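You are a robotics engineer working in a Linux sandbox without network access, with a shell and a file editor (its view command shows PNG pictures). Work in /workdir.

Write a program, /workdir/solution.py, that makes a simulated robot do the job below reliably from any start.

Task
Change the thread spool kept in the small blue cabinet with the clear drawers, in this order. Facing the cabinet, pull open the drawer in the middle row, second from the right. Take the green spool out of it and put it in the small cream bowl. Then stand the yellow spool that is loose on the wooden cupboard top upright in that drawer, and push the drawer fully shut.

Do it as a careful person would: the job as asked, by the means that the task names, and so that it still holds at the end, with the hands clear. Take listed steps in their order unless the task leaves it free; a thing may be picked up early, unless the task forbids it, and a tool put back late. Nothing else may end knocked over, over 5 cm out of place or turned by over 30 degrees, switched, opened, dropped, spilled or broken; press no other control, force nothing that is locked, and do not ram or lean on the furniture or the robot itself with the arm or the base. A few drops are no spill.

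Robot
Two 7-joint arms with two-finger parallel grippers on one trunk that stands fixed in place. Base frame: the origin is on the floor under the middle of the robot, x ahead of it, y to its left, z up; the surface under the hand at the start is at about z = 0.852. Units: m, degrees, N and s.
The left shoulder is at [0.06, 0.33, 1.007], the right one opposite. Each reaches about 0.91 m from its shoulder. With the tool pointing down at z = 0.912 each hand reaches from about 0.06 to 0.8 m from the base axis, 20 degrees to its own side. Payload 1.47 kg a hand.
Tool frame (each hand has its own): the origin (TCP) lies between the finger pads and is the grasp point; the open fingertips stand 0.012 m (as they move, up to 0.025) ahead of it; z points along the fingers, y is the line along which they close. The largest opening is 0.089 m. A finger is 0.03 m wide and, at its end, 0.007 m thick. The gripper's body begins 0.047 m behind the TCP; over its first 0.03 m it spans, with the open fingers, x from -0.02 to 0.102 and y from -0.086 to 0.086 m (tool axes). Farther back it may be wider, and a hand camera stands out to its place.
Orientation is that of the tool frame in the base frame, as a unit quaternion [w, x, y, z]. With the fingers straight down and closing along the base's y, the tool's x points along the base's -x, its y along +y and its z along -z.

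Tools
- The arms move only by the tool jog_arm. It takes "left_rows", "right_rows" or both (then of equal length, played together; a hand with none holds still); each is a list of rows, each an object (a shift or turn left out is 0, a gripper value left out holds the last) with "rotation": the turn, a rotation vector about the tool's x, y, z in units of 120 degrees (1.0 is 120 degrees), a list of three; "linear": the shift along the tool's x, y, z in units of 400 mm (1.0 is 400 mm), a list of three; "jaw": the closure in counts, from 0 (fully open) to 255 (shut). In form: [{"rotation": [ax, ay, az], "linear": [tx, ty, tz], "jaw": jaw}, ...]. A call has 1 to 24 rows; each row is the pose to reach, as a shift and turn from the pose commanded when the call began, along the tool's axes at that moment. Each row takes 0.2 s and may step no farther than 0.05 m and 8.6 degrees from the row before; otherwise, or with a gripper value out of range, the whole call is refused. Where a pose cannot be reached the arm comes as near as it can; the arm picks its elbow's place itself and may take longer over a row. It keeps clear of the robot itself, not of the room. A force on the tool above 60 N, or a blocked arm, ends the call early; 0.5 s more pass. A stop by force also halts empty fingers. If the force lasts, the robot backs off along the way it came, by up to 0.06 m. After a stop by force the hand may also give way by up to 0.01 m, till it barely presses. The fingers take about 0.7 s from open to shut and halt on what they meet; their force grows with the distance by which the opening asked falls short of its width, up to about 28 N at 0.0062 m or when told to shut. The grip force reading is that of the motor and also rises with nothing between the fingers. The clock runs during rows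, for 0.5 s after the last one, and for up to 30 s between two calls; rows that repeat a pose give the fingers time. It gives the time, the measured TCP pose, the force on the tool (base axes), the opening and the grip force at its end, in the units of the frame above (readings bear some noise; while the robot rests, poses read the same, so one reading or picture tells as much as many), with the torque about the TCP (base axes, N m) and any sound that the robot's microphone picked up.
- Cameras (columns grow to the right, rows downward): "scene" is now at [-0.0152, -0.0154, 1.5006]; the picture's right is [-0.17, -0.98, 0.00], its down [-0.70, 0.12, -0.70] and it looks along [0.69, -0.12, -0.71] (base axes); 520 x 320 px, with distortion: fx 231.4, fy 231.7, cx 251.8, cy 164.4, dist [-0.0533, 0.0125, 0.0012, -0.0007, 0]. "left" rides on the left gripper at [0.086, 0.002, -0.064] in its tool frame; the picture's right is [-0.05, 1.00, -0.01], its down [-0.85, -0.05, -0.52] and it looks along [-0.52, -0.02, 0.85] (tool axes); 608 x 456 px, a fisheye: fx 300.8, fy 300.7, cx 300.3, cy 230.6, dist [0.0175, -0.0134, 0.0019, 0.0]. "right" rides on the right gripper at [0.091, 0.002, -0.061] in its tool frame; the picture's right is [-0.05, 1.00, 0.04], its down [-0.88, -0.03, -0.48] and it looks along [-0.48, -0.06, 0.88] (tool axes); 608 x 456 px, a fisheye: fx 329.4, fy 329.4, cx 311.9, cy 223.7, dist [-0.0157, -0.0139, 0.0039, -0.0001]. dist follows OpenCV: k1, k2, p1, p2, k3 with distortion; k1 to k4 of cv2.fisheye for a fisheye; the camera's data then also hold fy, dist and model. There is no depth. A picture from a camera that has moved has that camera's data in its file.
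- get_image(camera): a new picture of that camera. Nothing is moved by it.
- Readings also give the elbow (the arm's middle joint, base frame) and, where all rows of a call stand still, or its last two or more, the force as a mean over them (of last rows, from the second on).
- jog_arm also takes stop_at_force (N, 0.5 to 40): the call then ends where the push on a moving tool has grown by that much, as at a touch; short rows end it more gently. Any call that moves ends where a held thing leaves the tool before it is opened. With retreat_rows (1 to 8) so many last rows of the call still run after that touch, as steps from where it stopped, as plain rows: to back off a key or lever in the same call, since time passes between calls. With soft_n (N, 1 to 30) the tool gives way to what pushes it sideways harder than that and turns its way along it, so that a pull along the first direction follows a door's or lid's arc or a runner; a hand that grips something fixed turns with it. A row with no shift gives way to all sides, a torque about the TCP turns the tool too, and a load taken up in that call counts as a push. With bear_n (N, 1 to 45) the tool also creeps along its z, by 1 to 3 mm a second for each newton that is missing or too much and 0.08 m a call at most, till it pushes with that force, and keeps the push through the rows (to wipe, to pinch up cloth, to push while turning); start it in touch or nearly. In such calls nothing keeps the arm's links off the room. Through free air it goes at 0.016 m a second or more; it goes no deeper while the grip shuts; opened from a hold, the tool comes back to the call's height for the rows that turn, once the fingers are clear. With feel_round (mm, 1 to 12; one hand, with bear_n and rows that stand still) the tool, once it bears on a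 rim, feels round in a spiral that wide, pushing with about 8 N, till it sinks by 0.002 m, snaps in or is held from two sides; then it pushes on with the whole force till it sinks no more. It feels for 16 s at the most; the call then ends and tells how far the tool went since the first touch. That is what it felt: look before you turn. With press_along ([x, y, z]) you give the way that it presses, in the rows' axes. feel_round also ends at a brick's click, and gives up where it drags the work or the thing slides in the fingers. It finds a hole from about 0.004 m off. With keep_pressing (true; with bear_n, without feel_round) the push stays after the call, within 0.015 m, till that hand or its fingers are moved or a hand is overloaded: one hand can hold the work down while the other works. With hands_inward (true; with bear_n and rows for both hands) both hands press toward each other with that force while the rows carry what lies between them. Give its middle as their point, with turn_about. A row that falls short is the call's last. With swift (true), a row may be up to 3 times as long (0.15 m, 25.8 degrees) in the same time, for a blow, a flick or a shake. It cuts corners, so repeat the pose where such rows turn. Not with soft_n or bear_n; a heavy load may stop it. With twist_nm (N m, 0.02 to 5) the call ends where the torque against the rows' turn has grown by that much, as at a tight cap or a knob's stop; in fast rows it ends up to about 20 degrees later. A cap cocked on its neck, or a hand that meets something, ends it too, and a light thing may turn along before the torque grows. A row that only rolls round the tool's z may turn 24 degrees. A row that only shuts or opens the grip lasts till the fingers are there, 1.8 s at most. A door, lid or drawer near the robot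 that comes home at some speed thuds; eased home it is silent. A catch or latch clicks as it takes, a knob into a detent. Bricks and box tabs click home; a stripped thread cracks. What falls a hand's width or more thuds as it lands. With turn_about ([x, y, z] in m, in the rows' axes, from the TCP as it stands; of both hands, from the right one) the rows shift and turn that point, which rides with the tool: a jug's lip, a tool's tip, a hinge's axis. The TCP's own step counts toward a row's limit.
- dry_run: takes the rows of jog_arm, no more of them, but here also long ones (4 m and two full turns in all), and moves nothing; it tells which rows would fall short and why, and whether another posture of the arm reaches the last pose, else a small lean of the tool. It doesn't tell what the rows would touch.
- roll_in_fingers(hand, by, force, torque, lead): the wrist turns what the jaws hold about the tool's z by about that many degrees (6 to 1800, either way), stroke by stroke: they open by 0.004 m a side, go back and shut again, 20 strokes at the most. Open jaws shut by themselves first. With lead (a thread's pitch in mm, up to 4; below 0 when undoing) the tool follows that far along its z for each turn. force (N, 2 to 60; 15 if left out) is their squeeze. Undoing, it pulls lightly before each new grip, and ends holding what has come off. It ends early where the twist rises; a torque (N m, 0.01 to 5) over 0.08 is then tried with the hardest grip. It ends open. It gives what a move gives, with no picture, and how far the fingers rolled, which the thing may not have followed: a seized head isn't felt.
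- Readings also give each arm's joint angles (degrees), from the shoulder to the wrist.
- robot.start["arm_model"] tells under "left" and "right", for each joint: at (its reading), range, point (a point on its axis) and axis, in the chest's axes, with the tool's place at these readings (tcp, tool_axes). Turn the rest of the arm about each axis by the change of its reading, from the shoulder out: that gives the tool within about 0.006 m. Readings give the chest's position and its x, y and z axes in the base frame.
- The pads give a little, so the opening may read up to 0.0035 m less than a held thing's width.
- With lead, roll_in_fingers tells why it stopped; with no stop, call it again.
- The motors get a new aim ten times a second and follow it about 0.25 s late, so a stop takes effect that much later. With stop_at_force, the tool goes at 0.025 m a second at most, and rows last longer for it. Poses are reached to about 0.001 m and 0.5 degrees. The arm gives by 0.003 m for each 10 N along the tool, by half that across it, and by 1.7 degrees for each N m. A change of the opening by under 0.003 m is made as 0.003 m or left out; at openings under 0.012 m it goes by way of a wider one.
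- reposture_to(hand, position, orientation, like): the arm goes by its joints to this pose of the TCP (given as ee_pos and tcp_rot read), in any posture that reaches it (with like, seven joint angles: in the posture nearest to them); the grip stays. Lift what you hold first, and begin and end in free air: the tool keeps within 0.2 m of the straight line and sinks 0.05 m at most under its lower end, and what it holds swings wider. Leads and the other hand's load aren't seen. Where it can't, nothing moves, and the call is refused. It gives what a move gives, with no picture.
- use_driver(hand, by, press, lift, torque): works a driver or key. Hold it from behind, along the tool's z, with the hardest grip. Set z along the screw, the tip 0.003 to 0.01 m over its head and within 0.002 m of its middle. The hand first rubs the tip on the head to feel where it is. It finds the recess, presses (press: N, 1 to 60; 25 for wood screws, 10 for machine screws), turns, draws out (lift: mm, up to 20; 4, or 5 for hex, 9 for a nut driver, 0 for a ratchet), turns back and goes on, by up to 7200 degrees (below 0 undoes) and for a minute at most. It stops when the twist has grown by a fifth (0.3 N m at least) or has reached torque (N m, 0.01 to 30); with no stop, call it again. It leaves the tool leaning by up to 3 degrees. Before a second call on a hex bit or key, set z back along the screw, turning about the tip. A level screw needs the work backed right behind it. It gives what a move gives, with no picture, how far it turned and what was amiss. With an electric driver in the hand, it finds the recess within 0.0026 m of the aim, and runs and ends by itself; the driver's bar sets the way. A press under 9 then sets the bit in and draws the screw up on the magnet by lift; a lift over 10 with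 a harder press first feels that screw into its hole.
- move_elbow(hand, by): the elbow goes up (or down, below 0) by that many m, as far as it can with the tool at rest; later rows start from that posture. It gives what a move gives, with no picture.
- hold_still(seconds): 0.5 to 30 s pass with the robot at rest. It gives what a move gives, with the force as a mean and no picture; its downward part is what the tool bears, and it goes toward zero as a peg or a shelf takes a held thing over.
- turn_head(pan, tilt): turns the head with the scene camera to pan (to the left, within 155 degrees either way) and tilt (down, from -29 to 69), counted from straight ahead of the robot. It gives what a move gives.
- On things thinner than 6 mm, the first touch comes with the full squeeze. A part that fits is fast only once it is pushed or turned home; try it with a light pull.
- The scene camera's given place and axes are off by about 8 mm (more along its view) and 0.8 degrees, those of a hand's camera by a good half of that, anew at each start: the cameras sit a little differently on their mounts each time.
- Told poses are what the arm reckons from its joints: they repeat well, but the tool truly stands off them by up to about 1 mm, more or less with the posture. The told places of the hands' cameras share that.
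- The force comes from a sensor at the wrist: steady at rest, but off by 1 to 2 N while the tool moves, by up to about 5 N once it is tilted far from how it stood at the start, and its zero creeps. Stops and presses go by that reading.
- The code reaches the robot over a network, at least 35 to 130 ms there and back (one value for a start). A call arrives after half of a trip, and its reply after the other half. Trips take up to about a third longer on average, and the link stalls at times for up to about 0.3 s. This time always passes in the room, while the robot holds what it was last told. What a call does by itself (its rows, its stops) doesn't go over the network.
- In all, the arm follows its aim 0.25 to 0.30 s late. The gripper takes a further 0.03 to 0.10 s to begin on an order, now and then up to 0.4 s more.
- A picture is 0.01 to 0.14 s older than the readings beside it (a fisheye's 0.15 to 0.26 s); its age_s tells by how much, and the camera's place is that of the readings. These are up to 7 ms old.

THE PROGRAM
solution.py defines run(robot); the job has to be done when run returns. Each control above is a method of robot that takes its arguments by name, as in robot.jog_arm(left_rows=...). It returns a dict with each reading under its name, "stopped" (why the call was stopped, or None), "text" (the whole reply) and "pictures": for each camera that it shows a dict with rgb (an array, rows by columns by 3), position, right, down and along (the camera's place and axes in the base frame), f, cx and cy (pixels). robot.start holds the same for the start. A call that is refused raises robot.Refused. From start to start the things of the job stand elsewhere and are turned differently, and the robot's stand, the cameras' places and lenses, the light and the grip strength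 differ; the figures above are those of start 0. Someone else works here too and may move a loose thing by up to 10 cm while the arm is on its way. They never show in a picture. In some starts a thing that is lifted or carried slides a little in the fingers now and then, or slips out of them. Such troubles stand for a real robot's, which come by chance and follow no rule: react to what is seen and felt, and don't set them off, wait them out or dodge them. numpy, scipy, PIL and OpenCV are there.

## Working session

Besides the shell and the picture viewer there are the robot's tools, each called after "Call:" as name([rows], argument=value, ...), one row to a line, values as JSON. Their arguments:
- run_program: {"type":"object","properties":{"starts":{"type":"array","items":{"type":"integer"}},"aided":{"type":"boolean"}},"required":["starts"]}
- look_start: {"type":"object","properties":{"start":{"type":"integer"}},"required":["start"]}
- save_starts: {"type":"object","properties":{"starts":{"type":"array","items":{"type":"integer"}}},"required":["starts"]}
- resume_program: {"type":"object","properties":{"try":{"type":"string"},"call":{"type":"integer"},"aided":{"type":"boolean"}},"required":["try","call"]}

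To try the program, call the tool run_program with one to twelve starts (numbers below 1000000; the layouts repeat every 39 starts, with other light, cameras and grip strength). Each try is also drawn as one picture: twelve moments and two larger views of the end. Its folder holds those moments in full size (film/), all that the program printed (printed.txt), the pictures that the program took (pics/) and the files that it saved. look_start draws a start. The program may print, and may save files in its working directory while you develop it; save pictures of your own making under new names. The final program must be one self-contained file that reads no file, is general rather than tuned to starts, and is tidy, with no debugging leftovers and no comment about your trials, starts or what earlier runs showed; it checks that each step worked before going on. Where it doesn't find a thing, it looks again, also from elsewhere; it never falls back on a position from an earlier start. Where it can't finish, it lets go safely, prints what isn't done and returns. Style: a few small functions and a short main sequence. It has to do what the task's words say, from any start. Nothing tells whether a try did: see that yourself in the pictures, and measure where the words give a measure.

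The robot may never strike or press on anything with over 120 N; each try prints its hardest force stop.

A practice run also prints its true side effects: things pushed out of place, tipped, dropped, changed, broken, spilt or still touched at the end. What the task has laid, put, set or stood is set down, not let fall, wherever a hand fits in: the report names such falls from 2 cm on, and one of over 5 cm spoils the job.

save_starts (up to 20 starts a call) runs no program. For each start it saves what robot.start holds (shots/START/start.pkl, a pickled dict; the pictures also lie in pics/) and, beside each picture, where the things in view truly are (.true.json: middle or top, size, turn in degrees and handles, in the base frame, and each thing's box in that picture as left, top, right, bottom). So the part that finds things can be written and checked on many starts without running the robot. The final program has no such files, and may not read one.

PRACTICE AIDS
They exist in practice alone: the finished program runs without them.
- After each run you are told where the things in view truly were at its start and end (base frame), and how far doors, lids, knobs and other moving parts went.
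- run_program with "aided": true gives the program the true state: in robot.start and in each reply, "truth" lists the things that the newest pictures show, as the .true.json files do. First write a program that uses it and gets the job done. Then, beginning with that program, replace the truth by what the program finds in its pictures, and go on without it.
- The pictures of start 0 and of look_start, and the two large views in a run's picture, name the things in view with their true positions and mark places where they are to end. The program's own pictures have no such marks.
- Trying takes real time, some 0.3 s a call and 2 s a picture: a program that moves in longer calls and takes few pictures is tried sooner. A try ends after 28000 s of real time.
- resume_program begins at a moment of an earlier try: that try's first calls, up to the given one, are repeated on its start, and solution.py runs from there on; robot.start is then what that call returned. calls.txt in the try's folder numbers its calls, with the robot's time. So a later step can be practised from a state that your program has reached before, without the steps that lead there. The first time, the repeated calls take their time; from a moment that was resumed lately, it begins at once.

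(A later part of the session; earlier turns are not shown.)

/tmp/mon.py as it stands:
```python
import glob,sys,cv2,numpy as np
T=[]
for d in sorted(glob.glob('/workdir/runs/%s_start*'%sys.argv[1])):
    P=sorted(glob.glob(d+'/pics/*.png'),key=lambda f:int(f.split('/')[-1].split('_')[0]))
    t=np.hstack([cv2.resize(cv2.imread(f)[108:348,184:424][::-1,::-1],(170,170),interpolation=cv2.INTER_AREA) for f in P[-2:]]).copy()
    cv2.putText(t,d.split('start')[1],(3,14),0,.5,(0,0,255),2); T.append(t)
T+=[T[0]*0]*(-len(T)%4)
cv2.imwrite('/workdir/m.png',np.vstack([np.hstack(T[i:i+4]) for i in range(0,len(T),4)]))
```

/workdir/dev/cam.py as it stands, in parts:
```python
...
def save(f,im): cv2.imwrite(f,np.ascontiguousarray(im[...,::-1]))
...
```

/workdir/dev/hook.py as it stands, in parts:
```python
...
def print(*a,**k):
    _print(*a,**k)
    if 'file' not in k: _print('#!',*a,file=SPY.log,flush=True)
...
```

```bash
cd /workdir && sed -n 640,950p solution.py
```

```text
    def grip(self, opening):
        self.move("jog_arm", **{self.name + "_rows": [{"jaw": round(255 * (1 - opening / FULL_OPENING))}]})

    def glide(self, goal, step=0.02, **limits):
        """Moves the tool in a straight line; tells whether it got there without a stop."""
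        change, load = inv(self.tool) @ goal, self.load
        shift, turn = change[:3, 3], np.degrees(Rotation.from_matrix(change[:3, :3]).as_rotvec())
        count = min(24, 1 + int(max(norm(shift) / step, norm(turn) / 6)))
        rows = [{"linear": (share * shift / 0.4).tolist(), "rotation": (share * turn / 120).tolist()}
                for share in np.arange(1, count + 1) / count]
        through = self.move("jog_arm", **{self.name + "_rows": rows}, **limits)
        return through if limits or self.load is load else self.glide(goal, step)

    def touch(self, goal, slack, force):
        """Moves to a pose and on by a slack, slowly near it; tells whether it met something just there."""
        close = (goal - self.tool)[:3, 3] @ slack < slack @ slack
        return ((close or self.glide(pose(-slack) @ goal, stop_at_force=force + 3))
                and not self.glide(pose(slack) @ goal, 0.0015, stop_at_force=force))

    def swing(self, joints, stride=1.0):
        """Moves by the joints, in stages short enough for the robot to accept."""
        count = 1 + int((abs(joints - self.joints) / (45, 60, 60, 70, 60, 60, 120)).max() / stride)
        stages = np.linspace(self.joints, joints, count + 1)[1:]
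        for stage, tool in zip(stages, self.world.frame @ self.forward(stages)[0]):
            turn = np.roll(Rotation.from_matrix(tool[:3, :3]).as_quat(), 1)
            try:
                self.move("reposture_to", hand=self.name, position=tool[:3, 3].tolist(),
                          orientation=turn.tolist(), like=stage.tolist())
            except Setback:
                if stride < 0.2:
                    raise
                return self.swing(joints, stride / 2)
            if self.state["stopped"]:
                raise Setback(self.state["stopped"])

    def travel(self, joints):
        """Goes to a posture by the lowest of a few arched ways that keeps clear of the room."""
        ways, gaps, hand = [], [], self.hand(self.opening, self.load)
        for lifts in sorted(itertools.product((0, 5, 12, 25), repeat=2), key=sum):
            lifted = [end - lift * np.eye(7)[1] for end, lift in zip((self.joints, joints), lifts) if lift]
            ways.append([*lifted, joints])
            passed = np.vstack([np.linspace(a, b, 40) for a, b in zip([self.joints, *lifted], ways[-1])])
            gaps.append(min(clearance(self.world, self.forward(passed)[0], hand).min(),
                            clearance(self.world, np.eye(4), self.limbs(passed)).min(), 0.02))
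        for stage in ways[np.argmax(np.array(gaps) > max(gaps) - 0.004)]:
            self.swing(stage)

    def look(self):
        self.move("hold_still", seconds=0.5)
        self.state.update(self.robot.get_image(camera=self.name))
        return View(self.state["pictures"][self.name], self.world, self)


def stages(paths):
    """The poses all along each of these paths, from the end back to the start."""
    keys = paths.swapaxes(0, 1)[::-1]
    return [keys[0], *(stage for a, b in zip(keys, keys[1:]) for stage in np.linspace(a, b, 6)[1:])]


def rate(world, arm, paths, opening, merits=0.0, room=AMPLE_GAP):
    """Ways for paths of tool poses, marked by their gaps to the room and by the arm's posture."""
    gaps, hand = np.full(len(paths), np.minimum(room, AMPLE_GAP)), arm.hand(opening)
    for stage in stages(paths):
        free = gaps > LEAST_GAP
        gaps[free] = np.minimum(gaps[free], clearance(world, stage[free], hand))
    resting = np.vstack([arm.partner.limbs(REST[None])[0],
                         [*arm.partner.forward(REST[None])[0][0, :3] @ (0.02, 0, -0.06, 1), 0.1]])
    joints = np.zeros((paths.shape[1], len(paths), 7))
    for index, stage in enumerate(paths.swapaxes(0, 1)):
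        free = gaps > LEAST_GAP
        if free.any():
            joints[index, free], reached = arm.solve(stage[free], joints[index - 1, free] if index else None)
            limbs = arm.limbs(joints[index, free])
            apart = norm(limbs[..., None, :3] - resting[:, :3], axis=-1) - limbs[..., 3:] - resting[:, 3]
            room = np.minimum(clearance(world, np.eye(4), limbs) - 0.005, apart.min((1, 2)) - 0.04)
            gaps[free] = np.where(reached, np.minimum(gaps[free], room), 0)
    strain = (np.maximum(0, 50 - joints[..., 3]) + np.maximum(0, 25 - joints[..., 5])
              + np.maximum(0, abs(joints[..., 6]) - 160) + abs(joints[..., 2])).mean(0) / 100
    effort = abs(joints[0] - arm.joints) @ (1, 1, 1, 1, 1, 1, 3) / 2000
    tried = sum((abs(paths - miss).max((2, 3)) < 0.03).any(1) for miss in world.misses)
    marks = np.log(np.maximum(gaps, LEAST_GAP)) + merits - strain - effort - tried
    marks[gaps <= LEAST_GAP] = -np.inf
    return [Way(arm, opening, *each) for each in zip(paths, joints[0], gaps, marks)]


def best(ways):
    return max((way for way in ways if way.mark > -np.inf), key=lambda way: way.mark, default=None)


def approach(ends, lifts):
    """Paths that come down from a safe height and go the last stretch to their ends against lifts."""
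    near = pose(0.06 * lifts) @ ends
    outward = 0.03 * (ends[:, 0, 3] > -0.03)  # away from the cabinet's front
    high = pose(stack(outward, 0, np.maximum(0.04, SAFE_HEIGHT - near[:, 2, 3]))) @ near
    return np.stack([high, near, ends], 1)


def dragging(starts, *shifts):
    """Paths that come in along the fingers to these poses, make some shifts, and go out again."""
    lifts, stops = -starts[:, :3, 2], pose(np.cumsum(shifts, 0)) @ starts[:, None]
    return np.hstack([approach(starts, lifts), stops, approach(stops[:, -1], lifts)[:, 1::-1]])


def way_to_slide(world, arms, start, stroke):
    """The best way to bring the fingertips beside the drawer's tab at this x, and make a stroke."""
    opening, pitch = 2 * TAB_HALF * world.scale + 0.012, np.arange(20, 66, 5)
    starts = (pose((start, 0, TAB_HEIGHT * world.scale - 0.002), stack(0, pitch, 180))
              @ pose((0.015, 0, -fingertip(opening))))
    still = {name: thing for name, thing in world.things.items() if not in_drawer(world, thing.place)}
    world, paths = replace(world, drawn=-0.01, things=still), dragging(starts, stroke)
    return best(way for arm in arms for way in rate(world, arm, paths, opening, -abs(pitch - 35) / 50))


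def holds_of(spool, by_ends):
    """Tool poses across a spool's flange or on its two ends, in its axes, and how safely each holds."""
    flips = [180 * (spool.axis[2] < 0)] if spool.standing else [0, 180]
    flip, pitch, aside, depth = grid(flips, np.arange(-90, 91, 10), [-0.006, 0, 0.006],
                                     [0.004, 0.009, 0.016, 0.024]).T
    if not spool.standing:  # it is seen less surely along its length
        depth = np.maximum(depth, 0.006 + 0.006 * np.cos(np.radians(pitch)))
    contacts = pose(angles=stack(0, flip, 0)) @ (
        pose(angles=stack(90 + pitch, 0, 90)) @ pose((0, 0, 0.001 - spool.radius)) if by_ends
        else pose((0, 0, spool.height / 2 - 0.002), stack(0, pitch, 180)))
    merits = np.log(depth) - 40 * abs(aside) - (spool.standing or by_ends) * abs(pitch - 15) / 50
    return contacts @ pose(stack(aside, 0, depth - fingertip(spool.span(spool.pose @ contacts[0])))), merits


def reaches(world, arm, spool, holds, frames, merits=0.0):
    """For each hold, the best way to the spool where it rests in any of these frames."""
    hold, frame, straight_up = np.int32(grid(range(len(holds)), range(len(frames)), (0, 1)).T)
    ends = frames[frame] @ holds[hold]
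    paths = approach(ends, np.where(straight_up[:, None], UP, -ends[:, :3, 2]))
    room = np.min([clearance(world, stage, balls_of((spool.core, spool.radius)))
                   for stage in stages(paths @ inv(holds)[hold, None])[2:]], 0)
    ways = rate(world, arm, paths, spool.span(spool.pose @ holds[0]) + 2 * LEAST_GAP,
                np.full(len(frames), merits)[frame] + 0.4 * straight_up, room * (ends[:, 2, 2] < -0.1))
    return [best(some) for some in np.reshape(ways, (len(holds), -1))]


def ways_to_put(world, arm, spool, holds, spot):
    """For each hold, the best way to stand the spool on a spot; outside the drawer it may lie."""
    inside, in_bowl = in_drawer(world, spot), over_bowl(world, spot)
    tilts = [0] if inside else [0, -90, 90, 180] if in_bowl else [0, -90, 90]
    turn, tilt = grid(np.arange(0, 360, 15), tilts).T
    rise = np.where(tilt % 180, spool.radius + 0.006, spool.height / 2)
    frames = pose(spot + np.outer(rise, UP), stack(turn, tilt, 0))
    handy = frames[:, :3, 2] @ (2, 0, 9)  # its top up, or else toward the robot
    return reaches(world, arm, spool, holds, frames, -1.0 * (tilt != 0) if in_bowl else handy)


def way_to_take(world, arms, colour, spot):
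    """The best way to a spool with a hold in which it can also be put on a spot."""
    spool, world, ways = world.things[colour], without(world, colour), []
    if spool.standing:
        angles, spins = (0, 180 * (spool.axis[2] < 0), 0), np.arange(0, 360, 5)
    else:
        angles = np.degrees(np.arctan2(spool.axis[1], spool.axis[0])), 90, 0
        spins = np.add.outer([0, 180], [0, -7, 7, -15, 15]).ravel()
    frames = pose(spool.place, angles) @ pose(angles=stack(spins, 0, 0))
    for arm, by_ends in itertools.product(arms, {False, not spool.standing}):
        holds, merits = holds_of(spool, by_ends)
        takes = reaches(world, arm, spool, holds, frames)
        some = [index for index, take in enumerate(takes) if take]
        puts = ways_to_put(world, arm, spool, holds[some], spot) if some else []
        ways += [replace(takes[index], mark=takes[index].mark + put.mark + merits[index], hold=holds[index])
                 for index, put in zip(some, puts) if put]
    return best(ways)


def way_to_draw(world, arms, colour):
    """The best way to pinch a spool that stands at the drawer's back or side, and draw it to the middle."""
    spool, world = world.things[colour], without(world, colour)
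    if spool.place[0] < 0.3 * world.drawn:
        drag = 0.035, 0, 0.001
        choices = [0], range(-40, 41, 5), np.arange(25, 56, 2.5), np.arange(0.008, 0.023, 0.002)
    else:
        drag = 0, -0.8 * spool.place[1], 0.001
        choices = [0, 8, 16], range(-105, 106, 15), range(0, 41, 10), [0.012]
    lean, turn, pitch, depth, beyond, flip = grid(*choices, [0.004, 0.006, 0.008, 0.01], [0, 180]).T
    starts = (pose(spool.place + spool.height / 2 * UP, stack(0, lean, 0)) @ pose(angles=stack(turn, 0, 0))
              @ pose(-stack(beyond, 0, depth), stack(0, pitch, 180))
              @ pose((0.015, 0, -fingertip(2 * spool.radius)), stack(flip, 0, 0)))
    paths, opening = dragging(starts, drag), 2 * (spool.radius + LEAST_GAP)
    return best(way for arm in arms for way in rate(world, arm, paths, opening, np.log(beyond) - lean / 50))


def way_to_roll(world, arms, colour):
    """The best way to roll a standing spool out of a corner, between a finger and the drawer's side."""
    spool, world = world.things[colour], without(world, colour)
    side, needed = np.sign(spool.place[1]), 0.58 * world.drawn - spool.place[0]
    play = INNER_HALF * world.scale - abs(spool.place[1]) - spool.radius + 0.005
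    opening = 2 * spool.radius + play + WALL + 0.006  # the other finger passes outside the drawer
    pitch, flip, depth, lead = grid(range(0, 51, 5), [0, 180], np.arange(0.01, 0.04, 0.005),
                                    np.arange(-0.012, 0.013, 0.003)).T
    offsets = stack(-np.sign(needed) * lead, side * (opening / 2 - spool.radius - 0.005), spool.height / 2)
    starts = (pose(spool.place + offsets, stack(0, pitch, 180))
              @ pose(stack(0, 0, depth - fingertip(opening)), stack(flip, 0, 0)))
    stroke = np.clip(1.3 * needed, -0.04, 0.05)
    paths = dragging(starts, (0, side * play, 0), (stroke, 0, 0), (0, -side * 0.005, 0))
    merits = np.log(depth * (lead + 0.015) ** 2)
    return best(way for arm in arms for way in rate(world, arm, paths, opening, merits))


def way_to_nudge(world, arms, colour):
    """The best way to set a fingertip on a spool, and roll it or drag it by its flange toward more room."""
    spool, world = world.things[colour], without(world, colour)
    middle = np.clip(spool.place[0], 0.5 * world.drawn, 0.65 * world.drawn), 0, 0
    needed = ((middle if in_drawer(world, spool.place) else free_spot(world)) - spool.place) * (1, 1, 0)
    along = needed @ spool.axis * spool.axis
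    if norm(along) > norm(needed - along):
        room = np.clip(spool.place[0], 0.013, 0.04)
        lead, drag = np.outer([0.15 * spool.height, min(norm(along) + 0.004, room)], unit(along))
    else:
        lead, drag = np.outer([-0.8, 2], min(norm(needed - along), 0.008) * unit(needed - along))
    top = spool.place + UP * (spool.height / 2 if spool.standing else spool.radius)
    top += 0.003 * (UP + unit(needed))
    turn, pitch, spin, share = grid(range(-90, 91, 15), range(15, 61, 5), [0, -90, 90], [0, 0.5, 1, 1.7]).T
    edges = pose(top + np.outer(share, lead), stack(turn, pitch, 180))  # y is along the tips' lowest edge
    starts = edges @ pose(stack(np.where(spin, -0.006, -0.011), 0, 0.002 - fingertip(0)), stack(spin, 0, 0))
    paths = dragging(starts, -0.005 * UP, drag, 0.005 * UP)
    merits = abs(edges[:, :3, 1] @ unit(drag)) - abs(share - 1) - (pitch + abs(spin)) / 100
    return best(way for arm in arms for way in rate(world, arm, paths, 0.001, merits))


def opening_for(world, way, spool):
    """How wide the fingers can open round a spool without losing the room that a way has."""
    passed, span = np.vstack(stages(way.poses[None])), spool.span(way.poses[2])
    plays = [play for play in np.linspace(0.004, 0.01, 7)
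             if clearance(world, passed, way.arm.hand(span + 2 * play)).min() > 0.7 * min(play, way.gap)]
    return span + 2 * max(plays, default=0.003)


def without(world, name):
    return replace(world, things={key: thing for key, thing in world.things.items() if key != name})


def free_spot(world):
    """A spot on the top with room all round, within easy reach."""
    points = free_top(world, 0.08)
    room = clearance(replace(world, drawn=TRAVEL * world.scale), pose(points), balls_of((0.09 * UP, 0)))
    return points[np.argmax(room - 0.1 * norm(moved(world.frame, points)[:, :2] - (0.48, 0), axis=1))]


def spots_for(world, colour):
    """Where a spool belongs, and a spot where it can be taken anew with a better hold."""
    bowl = world.things["bowl"]
    homes = {"green": (*bowl.place[:2], BOWL_FLOOR * bowl.height),
             "yellow": (world.drawn - 0.4 * TRAVEL * world.scale, 0, FLOOR * world.scale)}
    return np.array(homes[colour]), free_spot(without(world, colour))


# ---------------------------------------------------------------- looking round

def go(arm, joints):
    """Takes an arm to a posture, after the other one has made room."""
    if abs(arm.partner.joints - REST).max() > 15:
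        arm.partner.travel(REST)
    arm.travel(joints)


def peer(world, arms, target, distance=0.2, lean=15):
    """A free view of a place from about this distance, with the tool leaning about that much."""
    turn, pitch, farther = grid(np.arange(-90, 91, 15), np.arange(-15, 46, 10), [0, 0.05, 0.1, 0.2]).T
    merits, ways = -(abs(turn) + 2 * abs(pitch - lean)) / 100 - 5 * farther, []
    sights = np.outer(distance + farther, unit(np.array([-0.4, 0, 1])))
    aims = pose(target, stack(turn, pitch, 180))
    free = clearance(world, aims, stack(*np.linspace(-0.07 * unit(sights), -sights, 10).T, 0)) > 0.012
    for arm in arms:
        tools = aims @ pose(-arm.told_eye[:3, 3] - sights)
        gaps = clearance(world, tools, arm.hand(arm.opening, arm.load))
        room = np.minimum(gaps - 0.01, tools[:, 2, 3] - 0.13)
        ways += rate(world, arm, tools[:, None], arm.opening, merits + 2 * free, room)
    way = best(ways)
    if not way:
        return []
    go(way.arm, way.joints)
    return [way.arm.look()]


def measure_drawer(world, arms):
    views = peer(world, arms, (0.02, 0, TAB_HEIGHT * world.scale), 0.22)
    if not views:
        raise Setback("no camera gets to see the drawer")
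    return see_drawer(world, views)


def note(world, views, name):
    """Looks for a thing in these views, and remembers where it is."""
    thing = see(world, views, name)
    if thing:
        world.things[name] = thing
    return thing


def locate(world, arms, name):
    """Finds a thing from close by, where it was last or else anywhere on the top."""
    aims = [(aim, 0.33) for aim in np.array(LOOKOUTS) * world.scale]
    if name in world.things:
        aims = [(world.things[name].place, distance) for distance in (0.2, 0.33)] + aims
    for aim, distance in aims:
        views = peer(world, arms, aim, distance)
        thing = note(world, views, name)
        if thing and (distance > 0.2 or norm(thing.place - aim) > 0.04):
            views += peer(world, arms, thing.place, lean=-10)  # two views give the depth
            thing = note(world, views, name)
            thing = thing and note(world, peer(world, arms, thing.place), name)
        if thing:
            return thing
    return None
```

```bash
cd /workdir && sed -n 950,1245p solution.py
```

```text
def orient(world, arms, spool):
    """The spool with its axis toward its top, which is the end with the hole."""
    plain = 0.0  # its sign tells which end is seen to have no hole
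    for aside, lean in ((0.1, 15), (-0.1, -10)):
        for view in peer(world, arms, spool.place + spool.axis * (aside, aside, 0), lean=lean):
            square = unit(view.eye[:3, 3] - spool.place) @ spool.axis
            facing = spool if square > 0 else spool.flipped
            if see_hole(view, facing):
                return facing
            plain += square
    return spool.flipped if plain > 0 else spool


def unfold(arm):
    """Takes an arm to rest and calibrates its camera; gives the views from before and after."""
    views = [arm.look()]
    arm.swing(arm.joints * (0, 1, 0, 1, 0, 1, 1))  # ahead first, which keeps the elbow in
    arm.swing(REST)
    views.append(arm.look())
    calibrate(arm, views)
    return views


def find_cabinet(robot, world, arms):
    """Finds the cabinet from afar and then from close by; gives the hand cameras' views."""
    views = [View(robot.get_image(camera="scene")["pictures"]["scene"], world)]
    views += [view for arm in arms for view in unfold(arm)]
    for pan in (0, 40, -40):
        robot.turn_head(pan=pan, tilt=45)
        views.append(View(robot.get_image(camera="scene")["pictures"]["scene"], world))
        if spot_cabinet(world, views) > 2.5:
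            break
    else:
        raise Setback("the cabinet is not to be seen")
    for arm, sides in zip(arms[::-1], ((0.62, 0.25), (-0.05,))):
        for y in sides:
            views += peer(world, [arm], world.scale * np.array([0.05, y, 0]), 0.42, -5)
        views += peer(world, [arm], world.scale * TAB_HEIGHT * UP, 0.25)
    spot_cabinet(world, views)
    for arm in arms[::-1]:
        if fit_cabinet(world, [view for view in views if view.arm is arm]) < 0.3:
            raise Setback("the cabinet's drawers are not made out")
    return [view for view in views if view.arm]


def survey(robot, world, arms):
    """Finds the cabinet, what stands round it, and how far the drawer is open."""
    world.things = {}
    world.others = [Cylinder(pose((0, 0.3, 0)), 0.6, 0.22)]  # all of the top, till it is known
    views = find_cabinet(robot, world, arms)
    if not (note(world, views, "bowl") or locate(world, arms, "bowl")):
        raise Setback("the bowl is not to be seen")
    world.others = see_others(world, views)
    note(world, views, "yellow")
    world.drawn = measure_drawer(world, arms)
    return True


# ---------------------------------------------------------------- working

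@contextmanager
def visit(world, way):
    """Takes a hand in along a way until close by the work, and out again whatever happens."""
    if not way:
        raise Setback("no arm has room to get there")
    arm, drawn = way.arm, world.drawn
    if not arm.load:
        arm.grip(way.opening)
    go(arm, way.joints)
    try:
        if not arm.glide(way.poses[1], stop_at_force=10):
            raise Setback(arm.state["stopped"])
        yield arm, way.poses[2]
    except Setback:
        world.misses.append(way.poses[2])
        world.jostled |= in_drawer(world, way.poses[2][:3, 3])
        raise
    finally:
        for stage in way.poses[1::-1]:
            arm.glide(pose((world.drawn - drawn, 0, 0)) @ stage, 0.012)


def ease_home(way, width):
    """Holds the drawer by its tab while the catch takes it, so that no jolt upsets the spool."""
    arm, shut = way.arm, way.poses[3]
    if arm.glide(pose((AJAR, 0, 0)) @ shut, stop_at_force=13):
        arm.grip(width - 0.012)
        if arm.opening > width - 0.007:
            arm.glide(pose((0.003, 0, 0)) @ shut, 0.001, stop_at_force=13)
        arm.grip(way.opening)


def slide_drawer(world, arms, goal, brisk=False):
    """Pulls the drawer to its stop by the tab, or pushes its front with the fingers beside the tab."""
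    width, pull = 2 * TAB_HALF * world.scale, goal > AJAR
    if not pull:
        world.drawn = TRAVEL * world.scale + 0.007
    stroke = np.array([goal - world.drawn, 0, 0])
    way = way_to_slide(world, arms, world.drawn + 0.007 * pull, stroke)
    with visit(world, way) as (arm, start):
        if not arm.glide(start, stop_at_force=6):
            raise Setback("the fingers did not get round the tab")
        if pull:
            arm.grip(width - 0.012)
        if arm.opening < width - 0.007:
            raise Setback("the fingers missed the tab")
        if world.drawn < CATCH_REACH:
            arm.glide(pose(CATCH_REACH * unit(stroke)) @ start, 0.001, stop_at_force=40)
        if goal == 0:
            ease_home(way, width)
        if brisk:
            arm.glide(pose(-0.01 * unit(stroke)) @ way.poses[3], 0.03)
        arm.touch(way.poses[3], (0.001 if goal == AJAR else 0.012) * unit(stroke), 10)
        there = abs(arm.tool - way.poses[3])[0, 3] < 0.005 and arm.opening > width - 0.007
        world.drawn = goal if there else world.drawn + (arm.tool - start)[0, 3]
        if pull:
            arm.grip(way.opening)
    world.jostled = not there
    if not there:
        raise Setback("the drawer did not go all the way")


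def open_drawer(world, arms):
    if world.jostled:  # a push puts it where its tab is found for sure
        slide_drawer(world, arms, AJAR if world.drawn > AJAR else 0)
    slide_drawer(world, arms, TRAVEL * world.scale)
    return True


def draw(world, way):
    """Draws a spool out from under the cabinet's edge."""
    with visit(world, way) as (arm, end):
        arm.glide(end, stop_at_force=5)
        arm.grip(0)
        arm.glide(way.poses[3], stop_at_force=8)
        arm.grip(way.opening)
        arm.glide(way.poses[4], 0.006)


def rub(world, way, squeeze):
    """Presses a finger lightly on a spool that no hand can get round, and takes it along a little."""
    with visit(world, way) as (arm, start):
        press, drag, release = np.diff(way.poses[2:6, :3, 3], axis=0)
        arm.glide(start, stop_at_force=4)
        if arm.glide(pose(0.008 * unit(press)) @ way.poses[3], 0.001, stop_at_force=2):
            raise Setback("the spool was not felt")
        arm.glide(pose(drag + squeeze * unit(press)) @ arm.tool, 0.003, stop_at_force=12)
        arm.glide(pose(release) @ arm.tool, 0.002)
        arm.glide(way.poses[6], 0.006)
    world.jostled = in_drawer(world, start[:3, 3]) and drag[0] < 0


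def bring_out(world, arms, colour):
    """Moves a spool that can't be picked up where it is to where there is more room."""
    spool = world.things[colour]
    if not in_drawer(world, spool.place) and world.drawn != AJAR:
        return slide_drawer(world, arms, AJAR)
    if in_drawer(world, spool.place) and spool.standing:
        if way := way_to_draw(world, arms, colour):
            return draw(world, way)
        if way := way_to_roll(world, arms, colour):
            return rub(world, way, 0.0002)
    way = way_to_nudge(world, arms, colour)
    if way or spool.standing or not in_drawer(world, spool.place):
        return rub(world, way, 0.0005)
    slide_drawer(world, arms, AJAR)  # a spool lying at the back rolls forward when a brisk pull ends
    return slide_drawer(world, arms, TRAVEL * world.scale, brisk=True)


def take(world, way, colour):
    """Picks a spool up, after a last look whether it is still there."""
    spool = world.things[colour]
    with visit(world, replace(way, opening=opening_for(without(world, colour), way, spool))) as (arm, end):
        view = arm.look()
        end_on = abs(unit(view.eye[:3, 3] - spool.place) @ spool.axis) > 0.9
        seen = spool if end_on else see(world, [view], colour)
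        if not seen or norm(seen.place - spool.place) > 0.01 or abs(seen.axis @ spool.axis) < 0.95:
            raise Setback(f"the {colour} spool is not seen where it was")
        aside = np.clip((seen.place - spool.place) @ end[:3, 1], -way.gap / 2, way.gap / 2)
        if not arm.glide(end @ pose((0, aside, 0)), stop_at_force=5):
            raise Setback(f"the fingers did not get round the {colour} spool")
        arm.load = replace(spool, pose=inv(way.hold))
        arm.grip(0)
    if not arm.load:
        raise Setback(f"the {colour} spool did not come along")
    del world.things[colour]


def put(world, arm, colour, spots):
    """Sets the held spool down on the first of these spots that it can get to."""
    ways = (ways_to_put(world, arm, arm.load, inv(arm.load.pose)[None], spot)[0] for spot in spots)
    way = next(filter(None, ways), None)
    with visit(world, way) as (_, end):
        rechecked = any(over_bowl(world, miss[:3, 3]) for miss in world.misses)
        if colour == "green" and over_bowl(world, end[:3, 3]) and not rechecked:
            seen = see(world, [arm.look()], "bowl")
            if not seen or norm(seen.place - world.things["bowl"].place) > 0.015:
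                raise Setback("the bowl is not seen where it was")
        if not arm.touch(end, 0.016 * unit((end - arm.tool)[:3, 3]), 3) or not arm.load:
            raise Setback(f"the {colour} spool did not come to rest")
        spool, arm.load = replace(arm.load, pose=arm.tool @ arm.load.pose), None
        arm.grip(opening_for(world, way, spool))
        world.things[colour] = spool


def carry(world, arms, colour):
    """Carries a spool home, or else to a spot for a better hold; makes room first where that is needed."""
    spool, wide = world.things[colour], TRAVEL * world.scale
    inside = in_drawer(world, spool.place)
    settings = [wide] if inside else sorted((wide, AJAR), key=lambda drawn: abs(drawn - world.drawn))
    for choice, drawn in itertools.product((0, 1), settings):
        then = replace(world, drawn=drawn)
        if way := way_to_take(then, arms, colour, spots_for(then, colour)[choice]):
            break
    else:
        return bring_out(world, arms, colour)
    if drawn != world.drawn:
        return slide_drawer(world, arms, drawn)
    easier = inside and spool.standing and way.gap < 1.5 * LEAST_GAP and way_to_draw(world, arms, colour)
    if easier and easier.gap > 1.5 * way.gap:
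        return draw(world, easier)
    take(world, way, colour)
    return put(world, way.arm, colour, spots_for(world, colour))


def stow(world, arms, colour):
    """Looks whether a spool is where it belongs; if not, makes one move toward that."""
    holder, wide = next((arm for arm in arms if arm.load), None), TRAVEL * world.scale
    if world.jostled and not holder:
        open_drawer(world, arms)
    if colour == "green" and not locate(world, [holder] if holder else arms, "bowl"):
        raise Setback("the bowl is not to be seen")
    if holder:
        return put(world, holder, colour, spots_for(world, colour))
    spool = locate(world, arms, colour)
    inside = spool and in_drawer(world, spool.place)
    if not spool or (inside and world.drawn != wide):
        slide_drawer(world, arms, AJAR if world.drawn == wide else wide)
        raise Setback(f"the {colour} spool is not to be seen")
    if colour == "green":
        return (not inside and over_bowl(world, spool.place)) or carry(world, arms, colour)
    world.things[colour] = spool = orient(world, arms, spool)
    return (inside and spool.axis[2] > 0.9) or carry(world, arms, colour)


def shut_drawer(world, arms):
    slide_drawer(world, arms, 0)
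    return measure_drawer(world, arms) < 0.005


def withdraw(world, arms):
    """Sets down a spool that is still held, and takes both hands clear."""
    for arm in arms:
        if arm.load:
            put(world, arm, "held", [free_spot(world)])
        if abs(arm.joints - REST).max() > 15:
            arm.travel(REST)
    return True


def persist(step, patience=40):
    """Repeats a step until it reports that it is done; setbacks use up the patience sooner."""
    while patience > 0:
        try:
            if step():
                return True
            patience -= 1
        except Setback as setback:
            print(f"Setback: {setback}")
            patience -= 3
    return False


def wake(robot):
    world, state = World(), dict(robot.start)
    left, right = arms = [Arm(robot, name, state, world) for name in ("left", "right")]
    left.partner, right.partner = right, left
    return world, arms


def run(robot):
    world, arms = wake(robot)
    steps = {"find the cabinet and the bowl": lambda: survey(robot, world, arms),
             "open the drawer": lambda: open_drawer(world, arms),
             "put the green spool in the bowl": lambda: stow(world, arms, "green"),
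             "stand the yellow spool in the drawer": lambda: stow(world, arms, "yellow"),
             "shut the drawer": lambda: shut_drawer(world, arms)}
    undone = list(itertools.dropwhile(lambda name: persist(steps[name]), steps))
    persist(lambda: withdraw(world, arms))
    print("Not done: " + "; ".join(undone) if undone else "The spool is changed and the drawer is shut.")
```

View /workdir/runs/056_start460959/film.png

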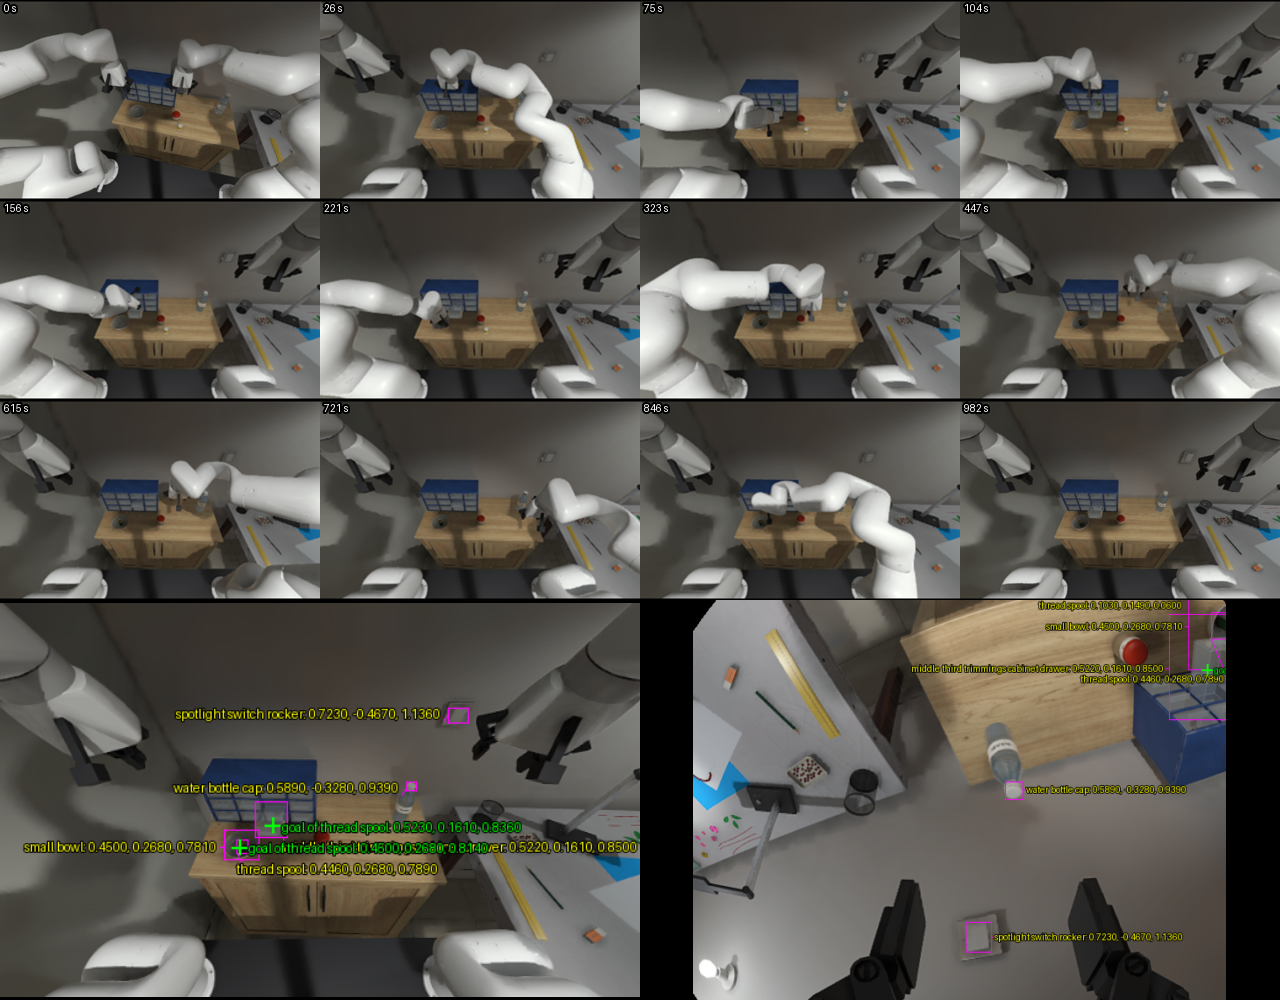

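```bash
cd /workdir && cat /tmp/mon2.py; python3 - <<'E'
from PIL import Image, ImageDraw
d='runs/056_start460959/pics/'
names=['154_left','158_left','161_left','167_left','177_left','180_left','186_left','196_left','199_left']
W,H=608,456
m=Image.new('RGB',(W*3,H*3))
for i,n in enumerate(names):
    im=Image.open(d+n+'.png').convert('RGB').resize((W,H))
    ImageDraw.Draw(im).text((5,5),n,fill=(255,255,0))
    m.paste(im,((i%3)*W,(i//3)*H))
m.save('m.png')
E
```

```text
import glob,sys,cv2,numpy as np
R=[]
for a in sys.argv[1:]:
    d,lo=a.split(':'); P=sorted(glob.glob('/workdir/runs/%s/pics/*.png'%d),key=lambda f:int(f.split('/')[-1].split('_')[0]))[int(lo):][:10]
    T=[cv2.putText(cv2.resize(cv2.imread(f)[68:388,144:464][::-1,::-1],(140,140),interpolation=cv2.INTER_AREA).copy(),d[9:]+' '+f.split('/')[-1][:5],(2,11),0,.38,(0,0,255),1) for f in P]
    R.append(np.hstack(T+[T[0]*0]*(10-len(T))))
cv2.imwrite('/workdir/m.png',np.vstack(R))
```

View /workdir/m.png

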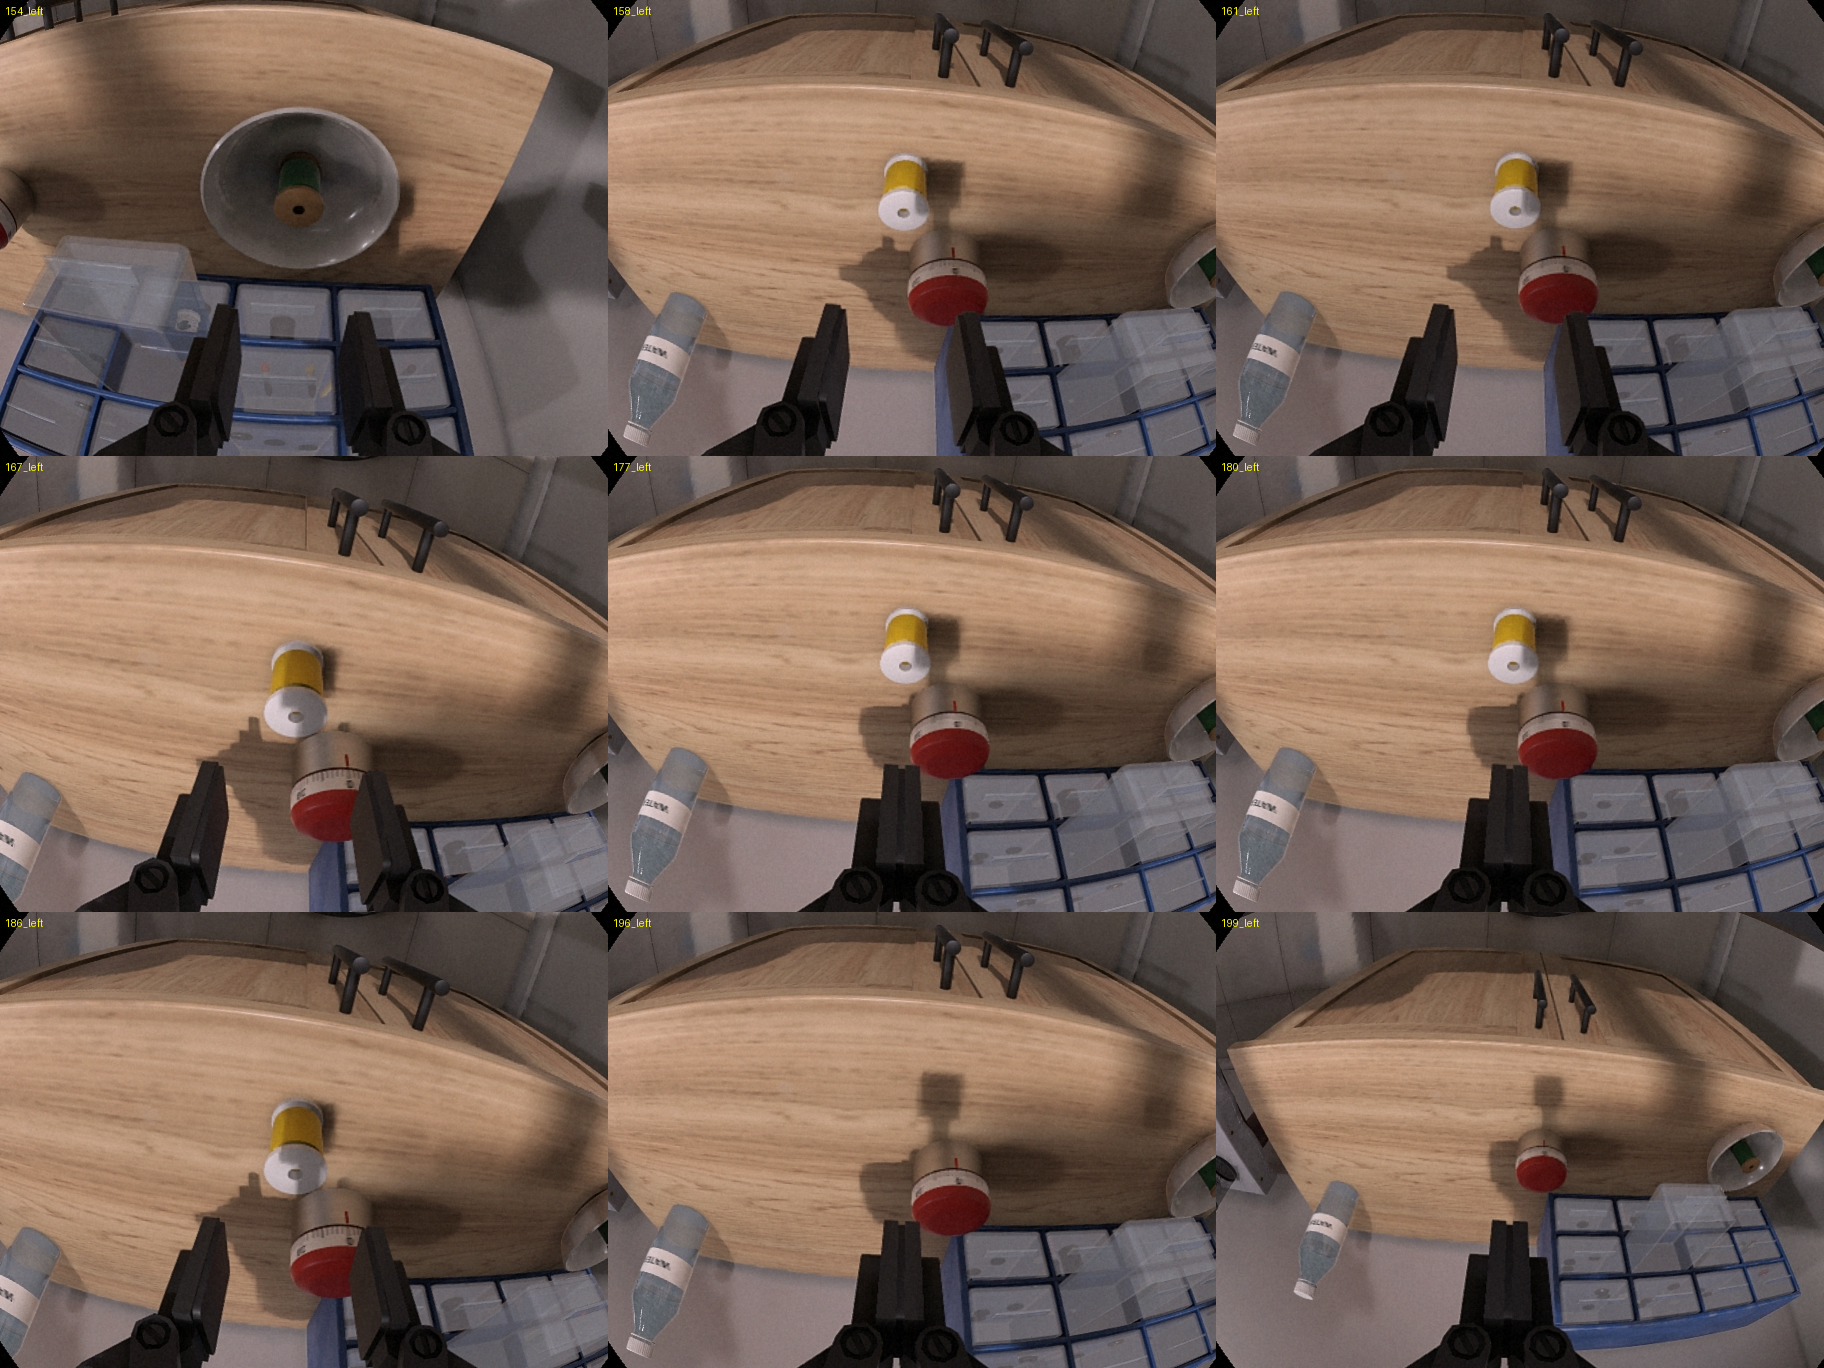

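```bash
cd /workdir && cp solution.py /tmp/final_solution.py && cmp solution.py runs/056_start460959/solution.py && cat > solution.py <<'E'
def run(robot):
    s = robot.start
    print({k: s.get(k) for k in ("clock", "stopped", "left_ee_pos", "left_opening", "left_grip_force", "left_wrist_force")})
    print(s["text"][:600])
E
echo ok
```

```text
ok
```

Call:
resume_program(try="056_start460959", call=158)

```text
start 460959: the program ran to its end; ended at 303 s after 0 calls; force stops 0; side effects: thread spool is still touched; picture: runs/057_start460959/film.png
truly, at the start (base frame, m): middle third trimmings cabinet drawer middle [0.641, 0.156, 0.85], slid to 0.0 (shut 0.0, open 0.119); small bowl middle [0.449, 0.269, 0.781], turned 36.0 degrees; thread spool middle [0.389, -0.047, 0.783], turned 163.0 degrees; button middle [0.601, 0.078, 0.902], turned 69.0 degrees; top right trimmings cabinet drawer middle [0.637, 0.059, 0.914], slid to 0.0 (shut 0.0, open 0.119); button middle [0.623, 0.086, 0.902], turned 118.0 degrees; dial middle [0.467, -0.013, 0.806], turned to 0.0 degrees (shut 0.0, open 355.0); middle right trimmings cabinet drawer middle [0.637, 0.059, 0.85], slid to 0.0 (shut 0.0, open 0.119); drying timer middle [0.467, -0.013, 0.777], turned -92.0 degrees; top third trimmings cabinet drawer middle [0.641, 0.156, 0.914], slid to 0.0 (shut 0.0, open 0.119); button middle [0.604, 0.187, 0.902], turned -83.0 degrees; button middle [0.603, 0.364, 0.902], turned -92.0 degrees; bottom right trimmings cabinet drawer middle [0.637, 0.059, 0.786], slid to 0.0 (shut 0.0, open 0.119); button middle [0.614, 0.224, 0.902], turned -104.0 degrees; thread spool middle [0.614, 0.163, 0.794], turned -92.0 degrees; top second trimmings cabinet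 drawer middle [0.644, 0.253, 0.914], slid to 0.0 (shut 0.0, open 0.119)
truly, at the end (base frame, m): middle third trimmings cabinet drawer middle [0.522, 0.161, 0.85], slid to 0.119 (shut 0.0, open 0.119); thread spool middle [0.446, 0.268, 0.789], turned 122.0 degrees; small bowl middle [0.45, 0.268, 0.781], turned 36.0 degrees; thread spool middle [0.389, -0.049, 0.783], turned 158.0 degrees; middle third trimmings cabinet drawer inside top [0.523, 0.161, 0.836], turned -92.0 degrees; dial middle [0.467, -0.013, 0.806], turned to 0.0 degrees (shut 0.0, open 355.0); drying timer middle [0.467, -0.013, 0.777], turned -92.0 degrees; button middle [0.601, 0.078, 0.902], turned 69.0 degrees; bottom right trimmings cabinet drawer middle [0.637, 0.059, 0.786], slid to 0.0 (shut 0.0, open 0.119); middle right trimmings cabinet drawer middle [0.637, 0.059, 0.85], slid to 0.0 (shut 0.0, open 0.119); top right trimmings cabinet drawer middle [0.637, 0.059, 0.914], slid to 0.0 (shut 0.0, open 0.119); thread spool middle [0.614, 0.163, 0.794], turned -92.0 degrees; bottom third trimmings cabinet drawer middle [0.641, 0.156, 0.786], slid to 0.0 (shut 0.0, open 0.119); button middle [0.604, 0.187, 0.902], turned -83.0 degrees; top third trimmings cabinet drawer middle [0.641, 0.156, 0.914], slid to 0.0 (shut 0.0, open 0.119); water bottle middle [0.589, -0.328, 0.852], turned -92.0 degrees
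truly, parts that move: middle third trimmings cabinet drawer slides from 0 (shut) to 119 (open) mm: 0 at the start, 0 to 119.2 on the way, 119 at the end; top right trimmings cabinet drawer slides from 0 (shut) to 119 (open) mm: 0 at the start, 0 to 0 on the way, 0 at the end; dial turns from 0 (shut) to 355 (open) degrees: 0 at the start, 0 to 0 on the way, 0 at the end; middle right trimmings cabinet drawer slides from 0 (shut) to 119 (open) mm: 0 at the start, 0 to 0 on the way, 0 at the end; top third trimmings cabinet drawer slides from 0 (shut) to 119 (open) mm: 0 at the start, 0 to 0 on the way, 0 at the end; bottom right trimmings cabinet drawer slides from 0 (shut) to 119 (open) mm: 0 at the start, 0 to 0 on the way, 0 at the end; top second trimmings cabinet drawer slides from 0 (shut) to 119 (open) mm: 0 at the start, 0 to 0 on the way, 0 at the end; middle second trimmings cabinet drawer slides from 0 (shut) to 119 (open) mm: 0 at the start, 0 to 0 on the way, 0 at the end
{'clock': 303.3, 'stopped': None, 'left_ee_pos': [0.3894, -0.0493, 0.8051], 'left_opening': 0.0276, 'left_grip_force': 28.1, 'left_wrist_force': [0.1, -0.4, 0.1]}
clock: 303.3
left_ee_pos: [0.3894, -0.0493, 0.8051]
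left_tcp_rot: [0.087, -0.021, 0.996, 0.003]
left_wrist_force: [0.1, -0.4, 0.1]
left_mean force: [0.22, -0.4, 0.08]
left_torque: [0.04, 0.03, 0.01]
left_opening: 0.0276
left_grip_force: 28.1
left_joint angles: [51.8, 17.1, -0.8, 126.3, -15.1, 31.6, -114.0]
left_elbow: [0.1449, 0.223, 1.2722]
right_ee_pos: [0.3232, -0.3299, 1.2609]
right_tcp_rot: [0.17, 0.172, 0.97, 0.029]
right_wrist_force: [1.0, 0.0, -0.3]
right_mean force: [0.81, -0.1, -0.05]
right_torque: [0.0, 0.13, 0.01]
right_opening: 0.0888
right_grip_force: 0.1
right_joint angles: [3.3
```

Call:
resume_program(try="056_start460959", call=159)

```text
start 460959: the program ran to its end; ended at 305 s after 0 calls; force stops 0; side effects: thread spool is still touched; picture: runs/058_start460959/film.png
truly, at the start (base frame, m): middle third trimmings cabinet drawer middle [0.641, 0.156, 0.85], slid to 0.0 (shut 0.0, open 0.119); small bowl middle [0.449, 0.269, 0.781], turned 36.0 degrees; thread spool middle [0.389, -0.047, 0.783], turned 163.0 degrees; button middle [0.601, 0.078, 0.902], turned 69.0 degrees; top right trimmings cabinet drawer middle [0.637, 0.059, 0.914], slid to 0.0 (shut 0.0, open 0.119); button middle [0.623, 0.086, 0.902], turned 118.0 degrees; dial middle [0.467, -0.013, 0.806], turned to 0.0 degrees (shut 0.0, open 355.0); middle right trimmings cabinet drawer middle [0.637, 0.059, 0.85], slid to 0.0 (shut 0.0, open 0.119); drying timer middle [0.467, -0.013, 0.777], turned -92.0 degrees; top third trimmings cabinet drawer middle [0.641, 0.156, 0.914], slid to 0.0 (shut 0.0, open 0.119); button middle [0.604, 0.187, 0.902], turned -83.0 degrees; button middle [0.603, 0.364, 0.902], turned -92.0 degrees; bottom right trimmings cabinet drawer middle [0.637, 0.059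, 0.786], slid to 0.0 (shut 0.0, open 0.119); button middle [0.614, 0.224, 0.902], turned -104.0 degrees; thread spool middle [0.614, 0.163, 0.794], turned -92.0 degrees; top second trimmings cabinet drawer middle [0.644, 0.253, 0.914], slid to 0.0 (shut 0.0, open 0.119)
truly, at the end (base frame, m): middle third trimmings cabinet drawer middle [0.522, 0.161, 0.85], slid to 0.119 (shut 0.0, open 0.119); thread spool middle [0.446, 0.268, 0.789], turned 122.0 degrees; small bowl middle [0.45, 0.268, 0.781], turned 36.0 degrees; thread spool middle [0.389, -0.049, 0.842], turned 158.0 degrees; middle third trimmings cabinet drawer inside top [0.523, 0.161, 0.836], turned -92.0 degrees; dial middle [0.467, -0.013, 0.806], turned to 0.0 degrees (shut 0.0, open 355.0); drying timer middle [0.467, -0.013, 0.777], turned -92.0 degrees; button middle [0.601, 0.078, 0.902], turned 69.0 degrees; button middle [0.641, 0.045, 0.838], turned -58.0 degrees; middle right trimmings cabinet drawer middle [0.637, 0.059, 0.85], slid to 0.0 (shut 0.0, open 0.119); top right trimmings cabinet drawer middle [0.637, 0.059, 0.914], slid to 0.0 (shut 0.0, open 0.119); bottom right trimmings cabinet drawer middle [0.637, 0.059, 0.786], slid to 0.0 (shut 0.0, open 0.119); thread spool middle [0.614, 0.163, 0.794], turned -92.0 degrees; button middle [0.604, 0.187, 0.902], turned -83.0 degrees; top third trimmings cabinet drawer middle [0.641, 0.156, 0.914], slid to 0.0 (shut 0.0, open 0.119); bottom third trimmings cabinet drawer middle [0.641, 0.156, 0.786], slid to 0.0 (shut 0.0, open 0.119)
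truly, parts that move: middle third trimmings cabinet drawer slides from 0 (shut) to 119 (open) mm: 0 at the start, 0 to 119 on the way, 119 at the end; top right trimmings cabinet drawer slides from 0 (shut) to 119 (open) mm: 0 at the start, 0 to 0 on the way, 0 at the end; dial turns from 0 (shut) to 355 (open) degrees: 0 at the start, 0 to 0 on the way, 0 at the end; middle right trimmings cabinet drawer slides from 0 (shut) to 119 (open) mm: 0 at the start, 0 to 0 on the way, 0 at the end; top third trimmings cabinet drawer slides from 0 (shut) to 119 (open) mm: 0 at the start, 0 to 0 on the way, 0 at the end; bottom right trimmings cabinet drawer slides from 0 (shut) to 119 (open) mm: 0 at the start, 0 to 0 on the way, 0 at the end; top second trimmings cabinet drawer slides from 0 (shut) to 119 (open) mm: 0 at the start, 0 to 0 on the way, 0 at the end; bottom third trimmings cabinet drawer slides from 0 (shut) to 119 (open) mm: 0 at the start, 0 to 0 on the way, 0 at the end
{'clock': 304.9, 'stopped': None, 'left_ee_pos': [0.3891, -0.0489, 0.8648], 'left_opening': 0.0276, 'left_grip_force': 27.2, 'left_wrist_force': [0.2, -0.5, -0.4]}
clock: 304.9
left_ee_pos: [0.3891, -0.0489, 0.8648]
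left_tcp_rot: [0.087, -0.021, 0.996, 0.003]
left_wrist_force: [0.2, -0.5, -0.4]
left_torque: [0.07, 0.05, 0.01]
left_opening: 0.0276
left_grip_force: 27.2
left_joint angles: [50.8, 10.0, 0.8, 124.4, -12.8, 40.5, -116.6]
left_elbow: [0.1239, 0.25, 1.2861]
right_ee_pos: [0.3233, -0.3301, 1.261]
right_tcp_rot: [0.17, 0.172, 0.97, 0.029]
right_wrist_force: [1.1, -0.3, 0.1]
right_torque: [0.05, 0.17, 0.03]
right_opening: 0.0888
right_grip_force: 0.1
right_joint angles: [3.3, -44.9, -1.2, 109.8, -1.7, 95.3, -158.0]
right_elbow: [-0.109, -0.341, 1.2
```

```bash
cd /workdir && cp /tmp/final_solution.py solution.py && cmp solution.py runs/056_start460959/solution.py && echo restored && python3 /tmp/mon.py 056
```

```text
restored
```

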